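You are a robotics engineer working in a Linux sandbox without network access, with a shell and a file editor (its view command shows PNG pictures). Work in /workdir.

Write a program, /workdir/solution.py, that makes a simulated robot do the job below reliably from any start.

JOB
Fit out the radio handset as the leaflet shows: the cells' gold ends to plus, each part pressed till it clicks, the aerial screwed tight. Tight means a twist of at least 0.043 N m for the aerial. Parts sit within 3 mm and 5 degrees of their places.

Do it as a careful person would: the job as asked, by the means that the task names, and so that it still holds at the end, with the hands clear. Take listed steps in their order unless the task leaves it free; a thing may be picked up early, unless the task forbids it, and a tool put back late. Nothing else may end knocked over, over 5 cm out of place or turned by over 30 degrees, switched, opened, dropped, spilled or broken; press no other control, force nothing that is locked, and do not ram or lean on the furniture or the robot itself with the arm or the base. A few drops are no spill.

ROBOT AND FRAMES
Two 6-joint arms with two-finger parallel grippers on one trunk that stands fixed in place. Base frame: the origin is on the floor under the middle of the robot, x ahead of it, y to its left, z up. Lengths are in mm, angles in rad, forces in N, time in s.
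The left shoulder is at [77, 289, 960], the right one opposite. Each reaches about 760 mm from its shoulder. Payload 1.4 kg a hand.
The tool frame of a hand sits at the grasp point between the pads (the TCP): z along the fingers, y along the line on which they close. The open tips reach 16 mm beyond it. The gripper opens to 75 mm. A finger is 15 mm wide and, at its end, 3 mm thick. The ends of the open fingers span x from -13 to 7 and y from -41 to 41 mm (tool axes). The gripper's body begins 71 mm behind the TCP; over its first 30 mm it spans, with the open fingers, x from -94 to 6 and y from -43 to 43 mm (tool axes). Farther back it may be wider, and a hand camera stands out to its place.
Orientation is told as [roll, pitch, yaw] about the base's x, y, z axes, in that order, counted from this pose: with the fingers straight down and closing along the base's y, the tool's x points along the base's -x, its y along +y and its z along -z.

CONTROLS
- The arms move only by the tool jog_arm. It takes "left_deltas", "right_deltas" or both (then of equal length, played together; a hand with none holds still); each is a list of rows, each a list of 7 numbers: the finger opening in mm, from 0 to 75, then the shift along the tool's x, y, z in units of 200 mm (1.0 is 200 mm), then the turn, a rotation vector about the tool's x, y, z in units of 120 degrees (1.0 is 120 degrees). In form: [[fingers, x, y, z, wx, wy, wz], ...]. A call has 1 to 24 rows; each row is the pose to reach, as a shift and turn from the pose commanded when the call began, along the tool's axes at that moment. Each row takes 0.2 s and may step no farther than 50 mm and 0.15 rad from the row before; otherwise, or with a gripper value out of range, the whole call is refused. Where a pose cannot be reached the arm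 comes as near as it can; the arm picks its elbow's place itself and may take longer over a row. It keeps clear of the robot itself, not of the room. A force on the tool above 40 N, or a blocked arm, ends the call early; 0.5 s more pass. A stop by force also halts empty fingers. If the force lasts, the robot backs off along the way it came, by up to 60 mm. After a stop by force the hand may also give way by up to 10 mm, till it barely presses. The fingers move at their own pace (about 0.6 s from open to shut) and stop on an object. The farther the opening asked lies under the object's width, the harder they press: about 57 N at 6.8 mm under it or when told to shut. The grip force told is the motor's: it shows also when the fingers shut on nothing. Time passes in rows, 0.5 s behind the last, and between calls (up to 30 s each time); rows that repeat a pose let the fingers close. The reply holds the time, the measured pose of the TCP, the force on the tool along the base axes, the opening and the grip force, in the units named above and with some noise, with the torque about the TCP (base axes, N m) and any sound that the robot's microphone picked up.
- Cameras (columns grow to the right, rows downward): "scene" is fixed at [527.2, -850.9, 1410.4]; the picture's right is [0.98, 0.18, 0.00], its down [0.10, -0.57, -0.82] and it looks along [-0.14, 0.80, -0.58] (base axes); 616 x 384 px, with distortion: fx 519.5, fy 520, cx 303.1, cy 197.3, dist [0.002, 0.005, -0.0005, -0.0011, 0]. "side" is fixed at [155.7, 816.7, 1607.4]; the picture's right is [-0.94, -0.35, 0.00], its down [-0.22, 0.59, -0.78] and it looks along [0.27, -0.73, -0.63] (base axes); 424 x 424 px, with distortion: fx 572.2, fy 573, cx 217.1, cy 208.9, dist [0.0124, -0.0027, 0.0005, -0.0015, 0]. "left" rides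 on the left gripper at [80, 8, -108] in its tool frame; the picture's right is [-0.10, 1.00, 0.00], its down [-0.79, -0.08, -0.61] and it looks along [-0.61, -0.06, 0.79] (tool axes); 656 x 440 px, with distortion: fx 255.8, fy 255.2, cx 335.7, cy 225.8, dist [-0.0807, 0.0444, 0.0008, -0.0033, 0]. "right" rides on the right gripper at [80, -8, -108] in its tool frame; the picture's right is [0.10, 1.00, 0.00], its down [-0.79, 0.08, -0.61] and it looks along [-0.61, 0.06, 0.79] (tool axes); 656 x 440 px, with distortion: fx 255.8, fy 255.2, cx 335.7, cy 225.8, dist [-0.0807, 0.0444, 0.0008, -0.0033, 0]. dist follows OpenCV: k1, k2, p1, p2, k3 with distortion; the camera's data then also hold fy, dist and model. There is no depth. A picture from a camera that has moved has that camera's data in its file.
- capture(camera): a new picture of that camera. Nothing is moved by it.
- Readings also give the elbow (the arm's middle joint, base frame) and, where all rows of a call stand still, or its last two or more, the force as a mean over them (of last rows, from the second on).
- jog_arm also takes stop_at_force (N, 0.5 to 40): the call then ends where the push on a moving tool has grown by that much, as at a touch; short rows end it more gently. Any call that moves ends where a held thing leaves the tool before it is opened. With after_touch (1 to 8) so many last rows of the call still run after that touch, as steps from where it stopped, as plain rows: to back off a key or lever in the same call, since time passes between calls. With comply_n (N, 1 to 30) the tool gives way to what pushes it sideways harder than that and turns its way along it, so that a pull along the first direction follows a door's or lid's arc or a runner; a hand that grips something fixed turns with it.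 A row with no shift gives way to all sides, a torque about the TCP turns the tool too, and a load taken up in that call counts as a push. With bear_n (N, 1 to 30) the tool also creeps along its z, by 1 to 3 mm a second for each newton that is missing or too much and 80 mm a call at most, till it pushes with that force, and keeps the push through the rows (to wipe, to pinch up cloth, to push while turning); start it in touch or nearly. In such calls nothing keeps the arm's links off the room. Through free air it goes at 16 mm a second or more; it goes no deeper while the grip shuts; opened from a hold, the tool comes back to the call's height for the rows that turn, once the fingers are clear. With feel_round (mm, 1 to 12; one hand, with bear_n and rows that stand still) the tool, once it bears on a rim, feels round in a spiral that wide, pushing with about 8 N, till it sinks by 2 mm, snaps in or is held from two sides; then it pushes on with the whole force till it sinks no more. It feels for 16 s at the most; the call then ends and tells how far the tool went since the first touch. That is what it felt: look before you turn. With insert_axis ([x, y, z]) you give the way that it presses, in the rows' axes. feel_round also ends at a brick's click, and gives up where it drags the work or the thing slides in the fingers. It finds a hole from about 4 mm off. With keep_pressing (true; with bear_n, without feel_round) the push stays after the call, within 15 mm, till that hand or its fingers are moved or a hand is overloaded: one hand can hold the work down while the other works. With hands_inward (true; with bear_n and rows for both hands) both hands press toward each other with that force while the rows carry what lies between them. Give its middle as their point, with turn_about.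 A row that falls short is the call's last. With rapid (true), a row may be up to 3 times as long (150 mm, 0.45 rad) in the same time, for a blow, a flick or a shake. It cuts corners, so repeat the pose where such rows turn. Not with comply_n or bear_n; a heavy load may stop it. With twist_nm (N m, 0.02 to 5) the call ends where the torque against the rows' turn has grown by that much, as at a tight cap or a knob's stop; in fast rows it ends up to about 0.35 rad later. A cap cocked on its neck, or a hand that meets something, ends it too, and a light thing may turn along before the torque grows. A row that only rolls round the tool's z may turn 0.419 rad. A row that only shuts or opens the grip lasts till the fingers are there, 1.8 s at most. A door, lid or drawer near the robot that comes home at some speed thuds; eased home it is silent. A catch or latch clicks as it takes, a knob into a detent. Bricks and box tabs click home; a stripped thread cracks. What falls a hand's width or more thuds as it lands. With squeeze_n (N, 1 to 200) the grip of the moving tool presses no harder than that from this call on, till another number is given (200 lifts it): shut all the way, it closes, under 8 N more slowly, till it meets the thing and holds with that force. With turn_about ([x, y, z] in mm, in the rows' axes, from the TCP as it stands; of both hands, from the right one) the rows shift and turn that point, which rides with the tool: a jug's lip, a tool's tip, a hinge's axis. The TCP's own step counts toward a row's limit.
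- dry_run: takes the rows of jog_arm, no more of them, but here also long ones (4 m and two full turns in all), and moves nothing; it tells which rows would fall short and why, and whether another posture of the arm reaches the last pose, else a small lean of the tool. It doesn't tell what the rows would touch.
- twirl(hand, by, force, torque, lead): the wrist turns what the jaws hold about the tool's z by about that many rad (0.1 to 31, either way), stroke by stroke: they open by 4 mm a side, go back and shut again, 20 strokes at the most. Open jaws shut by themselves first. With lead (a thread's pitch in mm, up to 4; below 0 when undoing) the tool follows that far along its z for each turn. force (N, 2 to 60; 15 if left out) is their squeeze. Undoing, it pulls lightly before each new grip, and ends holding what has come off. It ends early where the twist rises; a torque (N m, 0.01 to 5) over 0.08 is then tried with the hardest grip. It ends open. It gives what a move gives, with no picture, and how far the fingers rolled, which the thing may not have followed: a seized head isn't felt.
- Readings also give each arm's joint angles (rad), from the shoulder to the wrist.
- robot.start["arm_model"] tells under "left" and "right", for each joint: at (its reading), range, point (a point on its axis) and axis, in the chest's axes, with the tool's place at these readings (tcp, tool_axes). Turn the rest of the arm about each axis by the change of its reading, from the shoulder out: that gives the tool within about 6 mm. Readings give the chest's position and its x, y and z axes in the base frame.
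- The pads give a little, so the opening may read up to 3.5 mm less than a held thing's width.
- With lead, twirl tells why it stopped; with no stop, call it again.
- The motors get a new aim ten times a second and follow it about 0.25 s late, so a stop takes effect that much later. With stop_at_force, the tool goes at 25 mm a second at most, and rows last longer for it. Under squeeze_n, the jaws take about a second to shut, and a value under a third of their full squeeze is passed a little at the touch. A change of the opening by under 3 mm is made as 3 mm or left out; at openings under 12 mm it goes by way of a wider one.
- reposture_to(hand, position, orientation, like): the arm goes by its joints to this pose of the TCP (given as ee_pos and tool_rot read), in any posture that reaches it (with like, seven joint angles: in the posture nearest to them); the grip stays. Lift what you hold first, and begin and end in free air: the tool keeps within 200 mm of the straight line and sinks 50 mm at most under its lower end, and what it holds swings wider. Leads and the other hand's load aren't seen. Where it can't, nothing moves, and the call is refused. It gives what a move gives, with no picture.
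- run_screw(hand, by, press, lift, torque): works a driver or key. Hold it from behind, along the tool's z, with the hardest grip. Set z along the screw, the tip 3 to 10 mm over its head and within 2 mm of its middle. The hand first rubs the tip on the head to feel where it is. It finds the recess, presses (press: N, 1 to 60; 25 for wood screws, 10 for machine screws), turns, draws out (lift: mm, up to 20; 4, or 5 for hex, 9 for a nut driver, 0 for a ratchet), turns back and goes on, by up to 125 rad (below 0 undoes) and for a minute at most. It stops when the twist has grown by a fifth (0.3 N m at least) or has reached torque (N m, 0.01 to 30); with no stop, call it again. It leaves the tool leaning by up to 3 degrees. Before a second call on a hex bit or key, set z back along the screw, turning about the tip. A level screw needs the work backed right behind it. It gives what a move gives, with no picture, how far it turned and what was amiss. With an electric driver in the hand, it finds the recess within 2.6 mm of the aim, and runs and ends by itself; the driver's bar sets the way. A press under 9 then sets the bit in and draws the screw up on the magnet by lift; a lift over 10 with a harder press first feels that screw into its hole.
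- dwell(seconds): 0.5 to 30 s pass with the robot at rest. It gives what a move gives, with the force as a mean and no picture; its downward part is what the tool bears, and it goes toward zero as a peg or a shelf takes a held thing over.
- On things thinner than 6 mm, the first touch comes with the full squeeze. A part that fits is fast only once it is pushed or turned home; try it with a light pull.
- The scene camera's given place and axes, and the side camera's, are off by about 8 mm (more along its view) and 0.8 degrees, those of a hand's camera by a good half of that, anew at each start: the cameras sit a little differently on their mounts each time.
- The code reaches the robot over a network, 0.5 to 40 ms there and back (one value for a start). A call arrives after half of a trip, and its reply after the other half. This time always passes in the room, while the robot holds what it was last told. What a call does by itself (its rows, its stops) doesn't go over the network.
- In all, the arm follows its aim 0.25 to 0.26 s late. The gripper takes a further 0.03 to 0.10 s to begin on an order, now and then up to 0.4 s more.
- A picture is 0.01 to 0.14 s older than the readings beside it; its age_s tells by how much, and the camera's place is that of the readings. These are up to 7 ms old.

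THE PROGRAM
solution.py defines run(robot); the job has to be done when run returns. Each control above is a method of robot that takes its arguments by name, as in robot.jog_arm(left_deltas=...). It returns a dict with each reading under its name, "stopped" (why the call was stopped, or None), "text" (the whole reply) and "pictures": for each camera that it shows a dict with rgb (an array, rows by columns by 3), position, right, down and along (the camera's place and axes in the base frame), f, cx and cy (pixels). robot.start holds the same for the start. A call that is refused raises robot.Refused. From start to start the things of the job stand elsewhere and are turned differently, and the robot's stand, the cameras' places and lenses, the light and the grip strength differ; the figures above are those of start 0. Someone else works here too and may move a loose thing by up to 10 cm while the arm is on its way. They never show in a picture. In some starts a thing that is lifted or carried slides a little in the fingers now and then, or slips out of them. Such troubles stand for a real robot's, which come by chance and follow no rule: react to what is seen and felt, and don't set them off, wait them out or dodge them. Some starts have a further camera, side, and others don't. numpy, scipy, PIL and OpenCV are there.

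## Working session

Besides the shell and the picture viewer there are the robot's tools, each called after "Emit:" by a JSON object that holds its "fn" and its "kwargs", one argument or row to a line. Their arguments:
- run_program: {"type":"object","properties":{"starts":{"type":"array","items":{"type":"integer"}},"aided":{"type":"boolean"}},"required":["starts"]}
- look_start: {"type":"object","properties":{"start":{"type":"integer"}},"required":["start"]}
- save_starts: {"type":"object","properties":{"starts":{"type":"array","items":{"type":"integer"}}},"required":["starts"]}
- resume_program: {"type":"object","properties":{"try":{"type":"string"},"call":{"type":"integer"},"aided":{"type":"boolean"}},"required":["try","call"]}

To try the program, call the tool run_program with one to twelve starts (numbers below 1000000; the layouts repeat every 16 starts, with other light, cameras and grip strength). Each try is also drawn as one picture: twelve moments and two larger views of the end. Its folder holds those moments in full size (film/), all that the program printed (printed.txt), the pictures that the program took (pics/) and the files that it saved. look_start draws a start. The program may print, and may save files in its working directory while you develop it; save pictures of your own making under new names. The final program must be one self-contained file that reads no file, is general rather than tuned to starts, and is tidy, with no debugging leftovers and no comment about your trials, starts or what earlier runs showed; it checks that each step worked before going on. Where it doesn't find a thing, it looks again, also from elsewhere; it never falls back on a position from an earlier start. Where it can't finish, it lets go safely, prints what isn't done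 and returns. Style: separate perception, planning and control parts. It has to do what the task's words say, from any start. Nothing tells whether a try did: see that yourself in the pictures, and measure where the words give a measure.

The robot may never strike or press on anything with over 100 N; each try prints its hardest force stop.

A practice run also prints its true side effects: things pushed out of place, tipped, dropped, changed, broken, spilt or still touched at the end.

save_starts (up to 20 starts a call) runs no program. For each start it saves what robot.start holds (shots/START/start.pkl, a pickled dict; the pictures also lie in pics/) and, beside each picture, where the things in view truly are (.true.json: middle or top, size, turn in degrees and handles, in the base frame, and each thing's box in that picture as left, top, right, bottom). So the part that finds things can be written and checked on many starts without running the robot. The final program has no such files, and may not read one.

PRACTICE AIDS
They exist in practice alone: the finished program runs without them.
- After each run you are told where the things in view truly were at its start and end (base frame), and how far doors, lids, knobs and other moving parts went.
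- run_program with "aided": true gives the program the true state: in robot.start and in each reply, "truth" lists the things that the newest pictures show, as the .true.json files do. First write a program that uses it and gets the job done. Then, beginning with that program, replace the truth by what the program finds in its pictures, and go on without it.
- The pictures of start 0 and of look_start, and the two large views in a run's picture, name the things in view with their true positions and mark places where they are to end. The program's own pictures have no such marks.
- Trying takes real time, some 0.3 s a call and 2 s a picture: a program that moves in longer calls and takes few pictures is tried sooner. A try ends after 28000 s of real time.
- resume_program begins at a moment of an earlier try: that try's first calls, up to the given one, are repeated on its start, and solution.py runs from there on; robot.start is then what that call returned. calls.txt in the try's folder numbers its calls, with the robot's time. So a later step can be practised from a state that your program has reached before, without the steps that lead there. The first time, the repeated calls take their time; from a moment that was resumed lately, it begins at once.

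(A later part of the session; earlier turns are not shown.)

```bash
cd /workdir && cat src/50_job.py | head -420
```

```text
# ======================================================================================
# Control: the steps of the job
# ======================================================================================

FULL_SQUEEZE, SEAT_TRIES, HOME_ATTEMPTS = 200, 14, 4
PRESSES, POKES = (10, 16, 22, 28), (8, 14, 20, 25, 30, 35)
# the aerial counts as tight once it has taken well over the 0.043 N m that are asked for
TIGHT_TWIST, SCREW_PRESS, DRY_STROKES, LEAST_TURNS, MOST_TURNS = 0.06, 4.0, 2, 3.4, 6.0


def headroom(part):
    """How far the open fingers have to rise from a grip to be clear of the part."""
    return 90.0 if part.kind is AERIAL else 40.0


def foot_of(kind, T, held):
    """The point under the middle of a held part that has pose T, in the tool's frame."""
    return apply(held @ inverse(T), np.append(T[:2, 3], kind.foot(T)))


def hover(arm, T, point, height):
    """Brings the tool so far over pose T that the shoulder alone would lower a point of it into place."""
    way = arm.slopes(arm.reach(T), point)[:3, 1]
    return arm.settle(pose(position=height * way / way[2]) @ T, point, 1.5)


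def grips_squarely(arm, hold):
    return -5.0 < arm.width - hold.width < 2.0


def let_go(bench, part, opening):
    bench.load = None
    bench.arm.grip(opening)
    bench.rise(headroom(part))


def see_from_about(bench, part, over):
    """Measures a loose part from the pose over it, or from beside that; returns whether it showed."""
    if bench.see_part(part, 5.0) is not None:
        return True
    arm, asides, seen = bench.arm, shift(z=10) @ over @ shift(y=np.array([35.0, -35.0])), False
    for aside in asides[pose_costs(arm.model, asides, arm.width, bench.world, bench.world.boxes()) < HOPELESS]:
        if not seen:
            bench.travel(aside)
            seen = bench.see_part(part, 5.0) is not None
    bench.travel(over)
    return seen


def take(bench, part, failed):
    """Grips a loose part and lifts it."""
    world = bench.world
    grip = Route(bench.models, world, part).grip(failed)
    if grip is None:
        raise Lost("the %s cannot be gripped where it lies" % part.name)
    failed.append(grip)
    arm, planned = bench.use(grip.side), inverse(part.pose) @ grip.tool
    opening = widest_opening(arm.model, grip, world, world.boxes(part))
    #D print("  take", part.name, grip.side, "cost %.1f lean %.0f skew %.1f opening %.0f" % (grip.cost, lean(grip.tool), grip.skew, opening), part.pose[:3, 3])
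    over, known = raised(arm.model, grip.tool, headroom(part)), not world.on_handset(part.pose)
    bench.travel(over, opening)
    if not see_from_about(bench, part, over) and known:
        raise Lost("the %s is not where it was" % part.name)
    arm.glide(shift(z=14) @ part.pose @ planned)
    for _ in range(3):
        arm.settle(part.pose @ planned, TIP_MIDDLE, 1.5)
        bench.see_part(part, 1.5)
        if np.linalg.norm(apply(arm.tool, TIP_MIDDLE) - apply(part.pose @ planned, TIP_MIDDLE)) < 2.5:
            break
    arm.grip(0)
    #D log("    width %.1f of %.1f" % (arm.width, grip.hold.width), deg(inverse(part.pose @ planned) @ arm.tool))
    if not grips_squarely(arm, grip.hold):
        let_go(bench, part, opening)
        part.pose = part.pose if known else None
        raise Trouble("the fingers did not close squarely on the %s" % part.name)
    failed.pop()
    if grip.skew:
        part.pose = about(apply(arm.tool, TIP_MIDDLE), grip.skew) @ part.pose
        return let_go(bench, part, opening)
    bench.load = Load(part, grip.hold, squared(inverse(arm.tool) @ part.pose, inverse(planned)), arm.width, known)
    bench.rise(35)
    bench.see_load(arm.look())


def deliver(bench, part):
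    """Brings the load to its seat, or to a place from which it can be gripped better."""
    arm, load = bench.arm, bench.load
    choice = Route(bench.models, bench.world, part).destination(arm.side, load.present_hold, load.trusted)
    if choice is None:
        raise Trouble("there is no way to set the %s down" % part.name)
    seats, tool = choice
    #D print("  deliver", part.name, "seat" if seats else "relay", "lean %.0f" % lean(tool), tool[:3, 3])
    (put_down if not seats else lay_in if part.kind is CELL else insert)(bench, part, tool)


def put_down(bench, part, tool):
    arm, load = bench.arm, bench.load
    place = tool @ load.held
    bench.travel(raised(arm.model, tool, 25))
    bench.see_load(arm.look())
    foot = foot_of(part.kind, place, load.held)
    hover(arm, place @ inverse(load.held), foot, 2.0)
    arm.lower(foot, 4.0)
    part.pose = pose(place[:3, :3], np.append((arm.tool @ load.held)[:2, 3], place[2, 3]))
    let_go(bench, part, load.hold.width + 8)


def see_seat(bench, T):
    """Looks at the handset from over pose T; returns how far the handset had moved."""
    for height in (35, 80, 130):
        bench.travel(raised(bench.arm.model, T, height))
        view = bench.arm.look()
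        if bench.load:
            bench.see_load(view)
        if (moved := bench.see_handset(view, 6.0)) is not None:
            return moved
    raise Lost("the handset is not where it was")


def line_up(bench, place):
    """Brings the load close over a place, given in the handset's frame, and looks at both from there.
    Returns the point under the load's middle."""
    arm, load = bench.arm, bench.load
    for _ in range(2):
        hover(arm, bench.tool_for(place), foot_of(load.part.kind, place, load.held), 6.0)
        view = arm.look()
        if bench.see_load(view) + (bench.see_handset(view, 1.5) or 0.0) < 2.0:
            break
    return foot_of(load.part.kind, place, load.held)


def lay_in(bench, part, tool):
    """Lays a cell in aslant and slides its low end against the bay's wall, so that the other end drops in."""
    arm, load = bench.arm, bench.load
    stop = inverse(bench.world.handset) @ tool @ load.held
    low_end = -np.sign(stop[2, 0])
    if see_seat(bench, shift(z=8) @ tool) > 12:
        return
    arm.glide(bench.tool_for(shift(-3.5 * low_end, 0, 26) @ stop))
    foot = line_up(bench, shift(-3.5 * low_end, 0, 11) @ stop)
    arm.settle(bench.tool_for(shift(-3.5 * low_end, 0, 5) @ stop), foot, 1.5)
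    #D show = lambda tag: log("   ", tag, deg(shift(*-stop[:3, 3]) @ inverse(bench.world.handset) @ arm.tool @ load.held @ inverse(pose(stop[:3, :3]))), arm.force, "w %.1f" % arm.width, arm.reply.get("heard", "")); show("in %d" % low_end)
    for height in (3.5, -2.0):
        arm.glide(bench.tool_for(shift(4.5 * low_end, 0, height) @ stop), step=3.0)
        #D show(height)
    bench.feel_load()
    part.set_in()
    let_go(bench, part, load.hold.width + 6)


def insert(bench, part, tool):
    """Sets the load into its seat and presses or turns it on as far as the hold allows."""
    arm, load, world, first_turn = bench.arm, bench.load, bench.world, 0.0
    if part.kind is AERIAL:
        tool, first_turn, _ = best_stroke(arm.model, world, part, tool)
    seat = pose((inverse(world.handset) @ tool @ load.held)[:3, :3], part.seat[:3, 3])
    if see_seat(bench, shift(z=part.travel) @ tool) > 12:
        return

    def offset():
        foot = foot_of(part.kind, seat, load.held)
        return apply(inverse(world.handset) @ arm.tool, foot) - apply(seat @ inverse(load.held), foot)

    clicks, misses = arm.clicks, []
    sight = unit((seat - inverse(world.handset) @ tool @ arm.model.mount)[:3, 3] * (1, 1, 0))
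    for _ in range(SEAT_TRIES):
        aim = next_aim(sight[:2], misses)
        mouth = shift(*aim, part.travel) @ seat
        arm.glide(bench.tool_for(shift(z=17) @ mouth))
        foot = line_up(bench, mouth)
        goal = apply(bench.tool_for(mouth), foot)
        arm.trim(foot, goal, 0.3)
        #D show = lambda tag: log("   ", tag, offset(), deg(inverse(world.handset) @ arm.tool @ load.held @ inverse(pose(seat[:3, :3])))[3:], arm.force, "w %.1f" % arm.width, arm.reply.get("heard", "")); show("trimmed")
        arm.lower(foot, apply(arm.tool, foot)[2] - goal[2] + 2.5)
        misses.append((aim, offset()[:2]))
        #D show("lowered")
        arm.glide(shift(z=-2 - offset()[2]) @ arm.tool, step=4.0)
        #D show("sunk"); print("    try", aim, "sight", sight[:2], "height %.1f" % offset()[2])
        bench.feel_load()
        if (offset()[2] < part.entered and np.linalg.norm(offset()[:2]) < 5.5) or arm.clicks > clicks:
            break
    else:
        load.trusted = False
        raise Trouble("the %s does not enter its seat" % part.name)
    bench.load = None
    part.set_in()
    if part.kind is AERIAL:
        arm.wind(foot, -first_turn, SCREW_PRESS)
    else:
        for force in PRESSES:
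            if arm.clicks == clicks:
                arm.push(foot, force, np.clip(offset()[2], 0, 5))
                #D show(force)
        part.fitted = arm.clicks > clicks
    arm.push(foot, 0)
    let_go(bench, part, load.hold.width + 6)


def poke(bench, part):
    """Presses a seated part home with the fingertips: in its middle, and a long one then near each end."""
    world, opening = bench.world, 6.0 * (part.kind is CELL)
    along = (0.0, 17.0, -17.0)[(part.attempts - 1) % 3] * (part.kind.half[0] > 20)
    plan = plan_poke(bench.models, world, part, apply(part.seat, (along, 0, part.kind.half[2])), opening)
    if plan is None:
        raise Trouble("there is no way to press on the %s" % part.name)
    side, tool, point = plan
    arm = bench.use(side)
    #D print("  poke", part.name, side, along, "lean %.0f" % lean(tool))
    bench.travel(raised(arm.model, world.handset @ tool, 35), opening)
    if see_seat(bench, world.handset @ tool) > 12:
        return
    top, clicks = apply(world.handset @ tool, point), arm.clicks
    arm.glide(shift(z=part.entered + 14) @ world.handset @ tool)
    hover(arm, world.handset @ tool, point, part.entered + 5)
    arm.trim(point, top, 0.5)
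    arm.lower(point, apply(arm.tool, point)[2] - top[2])
    for force in POKES:
        if arm.clicks > clicks or apply(arm.tool, point)[2] < top[2] - 6:
            break
        arm.push(point, force, 2.0)
        #D log("   ", force, apply(inverse(world.handset) @ arm.tool, point) - apply(tool, point), arm.force, arm.reply.get("heard", ""))
    part.fitted = arm.clicks > clicks
    arm.push(point, 0)
    bench.rise(35)


def screw(bench, part):
    """Turns the seated aerial on, stroke by stroke, till the pads keep slipping on it. The first strokes are made
    with open fingers, to tell the joints' friction from the twist on the aerial."""
    world = bench.world
    plan = plan_stroke(bench.models, world, part)
    if plan is None:
        raise Trouble("there is no room to turn the aerial")
    side, tool, angle = plan
    # with about this squeeze the pads slip at 0.1 N m, which spares the thread
    arm, squeeze, torques, turns = bench.use(side), 25.0 + 3 * part.attempts, [], 0.0
    #D print("  screw", side, "angle %.0f lean %.0f" % (np.degrees(angle), lean(tool)))
    bench.travel(raised(arm.model, world.handset @ tool, headroom(part)), SCREW_OPENING)
    if (bench.see_handset(arm.look(), 6.0) or 0.0) > 12:
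        return
    arm.glide(shift(z=12) @ world.handset @ tool)
    while not part.fitted and turns < MOST_TURNS:
        bench.see_handset(arm.look(), 2.0)
        #D tell("aerial", "handset")
        axis, gripping = apply(world.handset @ part.seat, AERIAL_GRIP), len(torques) >= DRY_STROKES
        arm.settle(world.handset @ tool, TIP_MIDDLE, 1.5)
        if gripping:
            arm.grip(0, squeeze_n=squeeze)
            if not grips_squarely(arm, SCREW_HOLDS[0]):
                part.seated, part.pose = part.attempts < 2, None
                raise Lost("the aerial is not on its stud")
        #D start = arm.tool
        torques.append(arm.wind(apply(inverse(arm.tool), axis) * (1, 0, 1), -angle, SCREW_PRESS * gripping))
        #D log("    stroke", len(torques), "w %.1f" % arm.width, "turned %.1f" % np.degrees(untwist(arm.tool @ inverse(start))[5]), np.array(arm.reply[side + "_wrist_torque"]) * 1000, arm.force, "q", np.degrees(arm.motors[2:4]), "lag", np.round((arm.aim - arm.motors) * 1000).astype(int), "off", apply(inverse(arm.tool), axis), arm.reply.get("heard", ""))
        arm.grip(SCREW_OPENING)
        turned, lifts = untwist(arm.tool @ inverse(world.handset @ tool))[5], np.linspace(0, 12, 9)
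        arm.follow(arm.reach(about(axis, np.linspace(turned, 0, 9)) @ shift(z=lifts) @ world.handset @ tool))
        turns -= gripping * turned / (2 * np.pi)
        part.fitted = turns > LEAST_TURNS and min(torques[-3:]) - np.mean(torques[:DRY_STROKES]) > TIGHT_TWIST
    #D print("  torques", np.round(np.array(torques) * 1000).astype(int))
    arm.grip(SCREW_OPENING, squeeze_n=FULL_SQUEEZE)
    bench.rise(headroom(part))


def recover(bench, height=40.0):
    """Gets the working hand clear after a step that went wrong."""
    arm = bench.arm
    with contextlib.suppress(Trouble):
        bench.feel_load()
    for _ in range(3):
        with contextlib.suppress(Trouble):
            if not bench.load:
                arm.grip(arm.width + 8)
                arm.grip(arm.opening, squeeze_n=FULL_SQUEEZE)
            if bench.world and arm.tool[2, 3] < bench.world.table + 110:
                bench.rise(height)
            return


def fit(bench, part):
    """Works on a part till it is fitted; raises Trouble if that does not succeed."""
    failed, lost, searches = [], False, 0
    last = Trouble("the %s did not go home" % part.name)
    for _ in range(40):
        if part.fitted:
            #D print("FITTED", part.name, "clock", bench.arm.reply["clock"])
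            return
        #D save_state(bench)
        try:
            if lost or not (bench.load or part.seated or part.pose is not None):
                #D print("  look round", searches)
                if searches > 6:
                    break
                bench.look_round(searches)
                lost, searches = False, searches + 1
            elif bench.load:
                deliver(bench, part)
            elif not part.seated:
                take(bench, part, failed)
            elif part.attempts < HOME_ATTEMPTS:
                part.attempts += 1
                (screw if part.kind is AERIAL else poke)(bench, part)
            elif part.kind is AERIAL:
                break
            else:
                part.seated, part.pose = False, shift(z=part.entered) @ bench.world.place_of(part)
                #D print("  TROUBLE: takes it out again")
        except Trouble as trouble:
            #D print("  TROUBLE", trouble, "clock", bench.arm.reply["clock"])
            last, lost = trouble, isinstance(trouble, Lost)
            recover(bench, headroom(part))
    raise last


def withdraw(bench):
    """Sets down what is still held and takes the working hand away."""
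    for _ in range(3):
        try:
            if load := bench.load:
                cost, tool = Route(bench.models, bench.world, load.part).relay(bench.arm.side, load.present_hold)
                if cost < HOPELESS:
                    put_down(bench, load.part, tool)
            return bench.park()
        except Trouble:
            recover(bench)


def run(robot):
    bench = Bench(robot)
    try:
        bench.get_ready()
        for part in bench.world.parts:
            fit(bench, part)
    except Trouble as trouble:
        print("Stopped:", trouble)
    withdraw(bench)
    undone = [part.name for part in (bench.world.parts if bench.world else job_parts()) if not part.fitted]
    print("Not fitted: " + ", ".join(undone) if undone else "The handset is fitted out.")
```

```bash
cd /workdir && cat src/40_arm.py src/45_bench.py
```

```text
# ======================================================================================
# Control: one arm
# ======================================================================================

FRICTION = np.array([9.0, 28.0, 18.0, 16.0, 15.0, 13.0]) / 1000    # how far a moving joint trails its aim
STIFFNESS = np.array([80.0, 80.0, 80.0, 10.0, 10.0, 10.0]) * 1000  # N mm per rad
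ELBOW_SAG = 0.009                                                  # how far the forearm's weight pulls it past its aim
RUN_UP = np.array([14.0, 25.0, 22.0, 25.0, 28.0, 25.0]) / 1000     # joint travel that makes a stroke repeatable


class Trouble(Exception):
    """A step did not go as it should."""


class Lost(Trouble):
    """A thing is not where it should be."""


class Arm:
    """An arm with its gripper and camera. It is aimed joint by joint, ahead of its friction."""

    def __init__(self, robot, side):
        self.robot, self.side, self.opening = robot, side, WIDE_OPEN
        self.clicks, self.whites, self.stroke_bias = 0, [], np.zeros((2, 6))
        self._read(robot.start)
        self.aim, self.drive, self.aim_known = self.motors, np.zeros(6), False
        picture = robot.start["pictures"].get(side) or robot.capture(camera=side)["pictures"][side]
        self.model = ArmModel(side, inverse(forward(side, self.motors)) @ View(picture).pose)

    def _read(self, reply):
        side, self.reply = self.side, reply
        rotation = Rotation.from_euler("xyz", reply[side + "_tool_rot"]).as_matrix() @ FINGERS_DOWN
        self.motors = read_motors(side, pose(rotation, reply[side + "_ee_pos"]),
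                                  np.delete(reply[side + "_joint angles"], 2))
        self.width = reply[side + "_width"]
        self.force = np.array(reply.get(side + "_mean force", reply[side + "_force"]), float)
        self.clicks += any(word in str(reply.get("heard", "")) for word in ("snap", "click"))

    @property
    def joints(self):
        return self.model.joints(self.motors, self.drive)

    @property
    def tool(self):
        return self.model.tool(self.joints)

    def reach(self, T):
        """Joint angles for a true tool pose."""
        q = self.model.solve(T)
        if np.min(self.model.room(q)) < 0.01:
            raise Trouble("a pose is out of reach")
        return q

    def look(self):
        picture = self.robot.capture(camera=self.side)["pictures"][self.side]
        self.whites.append(white_of(picture))
        view = View(picture, np.median(self.whites, 0))
        view.pose, view.hidden = self.tool @ self.model.mount, hand_mask(view, self.model.mount, self.width)
        return view

    def regain_aim(self):
        """After a stop the robot's aim is no longer known: sets it anew where the tool is."""
        T = forward(self.side, self.motors)
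        angles = Rotation.from_matrix(T[:3, :3] @ FINGERS_DOWN).as_euler("xyz")
        self.aim = self.motors
        try:
            self._read(self.robot.reposture_to(hand=self.side, position=T[:3, 3].tolist(), orientation=angles.tolist(),
                                               like=np.insert(self.motors, 2, 0.0).tolist()))
            self.aim_known = True
        except self.robot.Refused:
            self.aim_known = False

    def play(self, aims, opening=None, watch=None, **options):
        """Sends motor aims as rows, with further rows between those that lie far apart. With a watch it goes in
        short bits, and calls that after each."""
        self.opening = self.opening if opening is None else float(np.clip(opening, 0, WIDE_OPEN))
        way = [self.aim]
        for aim in aims:
            step = jacobian(self.side, (aim + way[-1]) / 2) @ (aim - way[-1])
            count = int(max(np.linalg.norm(step[:3]) / 38, np.linalg.norm(step[3:]) / 0.12)) + 1
            way += list(np.linspace(way[-1], aim, count + 1)[1:])
        bit = 2 if watch else 24
        for first in range(1, len(way), bit):
            part, before = np.array(way[first:first + bit]), self.motors
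            deltas = untwist(inverse(forward(self.side, self.aim)) @ forward(self.side, part))
            rows = np.insert(deltas / np.repeat([200, np.radians(120)], 3), 0, self.opening, axis=1)
            try:
                self._read(self.robot.jog_arm(**{self.side + "_deltas": rows.tolist()}, **options))
            except self.robot.Refused as refusal:
                raise Trouble("the %s arm refused a move: %s" % (self.side, refusal))
            self.aim = part[-1]
            moved = np.abs(self.motors - before) > 0.004
            self.drive = np.where(moved | (len(part) > 5), np.tanh((self.aim - self.motors) / 0.003), self.drive)
            if self.reply["stopped"] or any("out of reach" in key for key in self.reply):
                #D log("   STOP", np.round(part * 1000).astype(int).tolist(), self.motors * 1000, {k: v for k, v in self.reply.items() if "reach" in k})
                self.aim, self.aim_known = self.motors, False
                raise Trouble("the %s arm stopped: %s" % (self.side, self.reply["stopped"] or "out of reach"))
            if watch:
                watch()

    def follow(self, path, opening=None, step=45.0, watch=None):
        """Moves through joint angles, at most step mm a row and slower toward the end."""
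        if not self.aim_known:
            self.regain_aim()
        path = np.vstack([self.joints, path])
        run = np.append(0, np.cumsum(np.linalg.norm(np.diff(path, axis=0) * LEVERS, axis=1) + 1e-6))
        share = np.linspace(0, 1, int(1.4 * run[-1] / step) + 4)
        at = run[-1] * (1 - (1 - share) ** 1.4)
        way = np.stack([np.interp(at, run, column) for column in path.T], -1)
        drive = np.tanh(np.diff(way, axis=0) / np.diff(at)[:, None] * run[-1] / 0.004)
        aims = self.model.motors(way[1:], drive) + 0.85 * FRICTION * drive
        self.play([*aims, aims[-1]], opening, watch)

    def glide(self, T, opening=None, step=15.0):
        """Moves the tool along a straight line."""
        self.follow(self.reach(blend(self.tool, T, np.linspace(0, 1, 9)[1:])), opening, step)

    def grip(self, opening, **options):
        self.play([self.aim] * 3, opening, **options)

    def slopes(self, q, point):
        """Shift of a point of the tool, and the tool's turn, for each joint."""
        slopes = jacobian(self.side, q)
        slopes[:3] += np.cross(slopes[3:].T, forward(self.side, q)[:3, :3] @ point).T
        return np.vstack([self.model.base[:3, :3] @ slopes[:3], self.model.base[:3, :3] @ slopes[3:]])

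    def rest(self):
        """Aims that leave every joint where it is, held by its friction."""
        return self.motors + np.where(np.arange(6) == 2, -ELBOW_SAG, 0.3 * FRICTION * self.drive)

    def stroke(self, q, run):
        """Backs the joints off by their runs and brings them to q; those without a run rest."""
        signs, drive = np.sign(run), self.drive
        target, slot = self.model.motors(q, signs), (np.int32(signs < 0), np.arange(6))
        back, start, end = (np.where(signs, aim, self.rest()) for aim in (
            target - run + FRICTION * np.tanh((target - run - self.motors) / 0.01), target - run + 0.3 * signs * FRICTION,
            target + 0.8 * signs * FRICTION - self.stroke_bias[slot]))
        self.play([(self.aim + back) / 2, back, back, *np.linspace(start, end, 5), end, end])
        self.drive = np.where(signs, signs, drive)
        self.stroke_bias[slot] += 0.2 * np.abs(signs) * np.clip(self.motors - target, -0.01, 0.01)

    def run_from_above(self, q, point, height=16.0):
        """Runs for all joints that together bring a point of the tool straight down."""
        slopes, options = self.slopes(q, point)[:3], []
        for signs in block(*[(-1, 1)] * 6):
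            steps = slopes * signs * RUN_UP
            more, lack = optimize.nnls(np.vstack([steps, np.eye(6)]), np.append(-height * Z - steps.sum(1), np.zeros(6)))
            options.append((lack + 0.3 * np.maximum(steps[2] * (1 + more), 0).sum(), signs * RUN_UP * (1 + more)))
        return min(options, key=lambda option: option[0])[1]

    def settle(self, T, point, tolerance, tries=4):
        """Brings a point of the tool down to where it lies at pose T, with all joints; returns the miss."""
        if not self.aim_known:
            self.regain_aim()
        q = self.reach(T)
        for attempt in range(tries):
            self.stroke(q, self.run_from_above(q, point))
            miss = np.linalg.norm(apply(self.tool, point) - apply(T, point))
            if miss < tolerance * (1 + 0.2 * attempt):
                break
        return miss

    def landing(self, point, level):
        """Where a point of the tool meets a level if the shoulder alone lowers it."""
        place, way = apply(self.tool, point), self.slopes(self.joints, point)[:3, 1]
        return place + way * (level - place[2]) / way[2]

    def trim(self, point, goal, tolerance, tries=12):
        """Swings the wrist, or the elbow if the wrist would only do what the shoulder does, till the shoulder
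        alone would lower a point of the tool onto the goal."""
        slopes = self.slopes(self.joints, point)[:3]
        effects = slopes[:2] - np.outer(slopes[:2, 1] / slopes[2, 1], slopes[2])
        used = [3 if np.linalg.norm(effects[:, 3]) > 0.9 * abs(slopes[2, 3]) else 2, 4]
        self.play([self.rest()] * 2)
        for attempt in range(tries):
            error = (goal - self.landing(point, goal[2]))[:2]
            #D log("        trim", error, "%.1f" % (apply(self.tool, point)[2] - goal[2]), used)
            if np.linalg.norm(error) < tolerance * (1 + 0.1 * attempt):
                break
            q, run, steps = self.joints, np.zeros(6), np.linalg.solve(effects[:, used], error)
            needed = np.abs(steps) * np.linalg.norm(effects[:, used], axis=0) > 0.6 * tolerance
            q[used] += steps
            run[used] = needed * RUN_UP[used] * np.where(slopes[2, used] > 0, -1, 1)
            self.stroke(q, run)

    def lower(self, point, depth):
        """Lowers a point of the tool by the shoulder alone."""
        slope, drive, start = -self.slopes(self.joints, point)[2, 1], self.drive, self.rest()
        start[1] = self.motors[1] + 0.6 * FRICTION[1]
        goal, end = self.motors[1] + depth / slope, start + np.eye(6)[1] * (depth / slope + 0.2 * FRICTION[1])
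        self.play([*np.linspace(start, end, 4), end])
        for _ in range(2):
            if (goal - self.motors[1]) * slope > 0.8:
                self.play([self.aim + np.eye(6)[1] * (goal - self.motors[1])] * 2)
        self.drive = np.where(np.arange(6) == 1, 1.0, drive)

    def push(self, point, force, ahead=0.0):
        """Bears down on a point of the tool, which may give way by so many mm before the force fades."""
        slopes = self.slopes(self.joints, point)
        way = np.linalg.lstsq(slopes, np.append(-ahead * Z, np.zeros(3)), rcond=None)[0]
        aim = self.motors + way - force * slopes[2] / STIFFNESS
        drive = self.drive
        self.play([*np.linspace(self.aim, aim, 4)[1:], aim])
        self.drive = drive

    def wind(self, point, angle, press=0.0):
        """Turns the tool about the upright through one of its points while it bears down with a force.
        Returns the torque against the turn at its end."""
        angles = np.linspace(0, angle, int(abs(angle) / 0.08) + 3)
        q = self.reach(about(apply(self.tool, point), angles) @ self.tool)
        drive = np.tanh(np.diff(q, axis=0) / 0.001)
        load = press * np.array([self.slopes(joints, point)[2] for joints in q[1:]]) / STIFFNESS
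        aims = self.model.motors(q[1:], drive) + 0.85 * FRICTION * drive - load
        self.play([*aims, aims[-1]])
        return -np.sign(angle) * self.reply[self.side + "_wrist_torque"][2]


# ======================================================================================
# Control: getting about, and keeping track of the table
# ======================================================================================

Shot = collections.namedtuple("Shot", "side motors drive view")


class Load:
    """A part between the fingers; held is its pose in the tool's frame."""

    def __init__(self, part, hold, held, width, trusted):
        self.part, self.hold, self.held, self.width, self.trusted = part, hold, held, width, trusted
        self.anchor, self.downs = held, []

    @property
    def present_hold(self):
        return self.hold._replace(tool=inverse(self.held))


class Bench:
    """The two arms at the table, and what they know about it."""

    def __init__(self, robot):
        self.arms = {side: Arm(robot, side) for side in SIDES}
        self.arm, self.load, self.world, self.rng = self.arms["right"], None, None, np.random.default_rng(0)
        self.parked = set()

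    @property
    def models(self):
        return {side: arm.model for side, arm in self.arms.items()}

    def use(self, side):
        """Makes an arm the working one, with the other out of its way."""
        if self.arm.side != side:
            self.park()
        self.arm = self.arms[side]
        self.parked.discard(side)
        return self.arm

    def park(self):
        if self.arm.side not in self.parked:
            self.travel(park_pose(self.arm.side))
            self.parked.add(self.arm.side)

    def travel(self, T, opening=None):
        """Moves the working hand, with its load, round the things on the table to pose T."""
        arm, load, path = self.arm, self.load, [self.arm.reach(T)]
        if self.world:
            balls = hand_balls(max(arm.width, opening or 0.0))
            if load:
                balls = np.vstack([balls, part_balls(load.part.kind, load.held)])
            path = free_path(arm.model, arm.joints, path[0], balls, self.world, self.world.boxes(load and load.part))
        if path is None:
            raise Trouble("there is no free way for the %s hand" % arm.side)
        #D if self.world: log("      path", path_report(self, path, balls))
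        # should the aerial slip, the fingers may catch its rod and trail it, which stops no move
        arm.follow(path, opening, **(dict(step=25.0, watch=self.feel_load) if load and load.part.kind is AERIAL else {}))

    def rise(self, height, opening=None):
        self.arm.glide(raised(self.arm.model, self.arm.tool, height), opening)

    def tool_for(self, place):
        """The tool's pose that brings the load to a place given in the handset's frame."""
        return self.world.handset @ place @ inverse(self.load.held)

    def past_load(self, view):
        """The view without the load."""
        load = self.load
        return view.hide([apply(self.arm.tool @ load.held, solid) for solid in load.part.kind.solids]) if load else view

    def tour(self, side, postures):
        """Shots from these high postures of an arm."""
        arm, gate, shots = self.use(side), survey_poses(side)[1], []
        self.travel(gate, None if self.load else WIDE_OPEN)
        for q in postures:
            arm.follow([q])
            view = self.past_load(arm.look())
            shots.append(Shot(side, arm.motors, arm.drive, view))
        arm.follow([arm.reach(gate)])
        return shots

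    def survey(self, stray=0.0):
        """Shots of the whole table, from poses that stray by so many mm from the usual ones."""
        shots = []
        for side in [self.arm.side] + [side for side in SIDES if side != self.arm.side and not self.load]:
            shots += self.tour(side, survey_postures(self.models[side], stray, self.rng))
        return shots

    def close_survey(self, handset):
        """Shots of the handset from all sides."""
        return [shot for side in sorted(SIDES, key=lambda side: side != self.arm.side)
                for shot in self.tour(side, calibration_postures(self.models[side], handset, 8, self.rng))]

    def get_ready(self):
        """Learns where the hands truly are, and where the things lie."""
        for arm in self.arms.values():
            arm.follow([arm.reach(park_pose(arm.side))])
        for attempt in range(4):
            shots = self.survey(40.0 * attempt)
            if not (sightings := sight_handset(shots)):
                continue
            near = self.close_survey(calibrate(self.models, sightings, {})[1])
            shots, sightings = shots + near, sightings + sight_handset(near)
            fingers = {side: measure_mount([shot.view for shot in shots if shot.side == side], model.told_mount,
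                                           WIDE_OPEN) for side, model in self.models.items()}
            models, handset, misfit = calibrate(self.models, sightings, fingers)
            #D print("calibrated", len(sightings), "misfit %.2f" % misfit, handset[:3, 3], np.degrees(heading_of(handset)), [bool(f) for f in fingers.values()])
            if misfit < 2.2 + attempt:
                break
        else:
            raise Trouble("the handset was not found")
        for side, arm in self.arms.items():
            arm.model = models[side]
        for side, motors, drive, view in shots:
            view.pose = models[side].camera(motors, drive)
            view.hidden = hand_mask(view, models[side].mount, WIDE_OPEN)
        self.world = World(handset)
        self.world.take_stock([shot.view for shot in shots], self.rng)

    def look_round(self, attempt):
        """Finds the handset and the loose parts anew."""
        shots = self.survey(25.0 * min(attempt, 3))
        if attempt and not self.load:
            shots += self.close_survey(self.world.handset)
        sightings = sight_handset(shots)
        if sightings:
            self.world.handset = mean_handset(self.models, sightings, self.world.table)
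        if not self.load:
            self.world.take_stock([shot.view for shot in shots], self.rng, 0.07 * min(attempt, 3))

    def see_handset(self, view, doubt):
        """Updates the handset's pose from a near view. Returns how far it had moved, None if it does not show."""
        world, view = self.world, self.past_load(view)
        others = world.others(self.load and self.load.part)
        view = view.hide([apply(T, solid) for kind, T in others for solid in kind.solids])
        found = track_handset(view, inverse(world.handset) @ view.pose, max(doubt, 3.0))
        if found is None and doubt > 3:
            found, doubt = find_handset(view), 100.0
        #D if found is None: print("    handset not seen"); snap("nohandset", view)
        if found is None:
            return None
        before, world.handset = world.handset, place_handset(view, *found, world.handset, world.table, doubt)
        #D log("    handset moved", deg(inverse(before) @ world.handset))
        return np.linalg.norm(apply(world.handset, RING_PLACES) - apply(before, RING_PLACES), axis=1).max()

    def see_part(self, part, doubt):
        """Updates a loose part's pose from a new view. Returns how far it had moved, None if it does not show."""
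        view = self.world.isolate(self.arm.look(), part, part.pose)
        found = spot_part(view, part.kind, part.pose, doubt)
        #D snap("part", view, [(part.pose if found is None else found, part.kind.pieces)]); log("    part", None if found is None else deg(shift(*-part.pose[:3, 3]) @ found @ inverse(pose(part.pose[:3, :3]))))
        if found is None:
            return None
        before, part.pose = part.pose, found
        return np.linalg.norm((found - before)[:3, 3])

    def see_load(self, view):
        """Updates how the load sits between the fingers; returns how far it had slid."""
        arm, load = self.arm, self.load
        self.feel_load()
        view = self.world.isolate(view, load.part, arm.tool @ load.held)
        before, load.downs = load.held, load.downs[-1:] + [-arm.tool[2, :3]]
        if found := spot_held_part(view, arm.model.mount, load.part.kind, load.anchor, load.downs):
            load.held, load.anchor = found[0], found[0] if found[1] else load.anchor
        #D snap("held", view, [(arm.tool @ load.held, load.part.kind.pieces)]); log("    held", found and found[1], (load.held - before)[:3, 3], np.degrees(untwist(load.held @ inverse(before))[3:]), "w %.1f" % arm.width)
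        return np.linalg.norm((load.held - before)[:3, 3])

    def feel_load(self):
        """Checks by the fingers' opening that the load is still where it was gripped."""
        arm, load = self.arm, self.load
        if not load or arm.width > load.width - 3.0:
            return
        if arm.width < 2.0:
            self.load, load.part.pose = None, None
            raise Lost("the %s slipped out of the fingers" % load.part.name)
        load.width = arm.width
        self.rise(30)
        view = self.world.isolate(arm.look(), load.part, arm.tool @ load.held)
        found = find_held_part(view, arm.model.mount, load.part.kind, load.held, -arm.tool[2, :3])
        #D snap("slid", view, [(arm.tool @ (load.held if found is None else found), load.part.kind.pieces)])
        if found is None:
            load.trusted, found = False, pose(position=-1.3 * load.part.kind.half.max() * arm.tool[2, :3]) @ load.held
        load.held = load.anchor = found
        load.hold = load.hold._replace(width=arm.width + 1)
        raise Trouble("the %s has slid through the fingers" % load.part.name)
```

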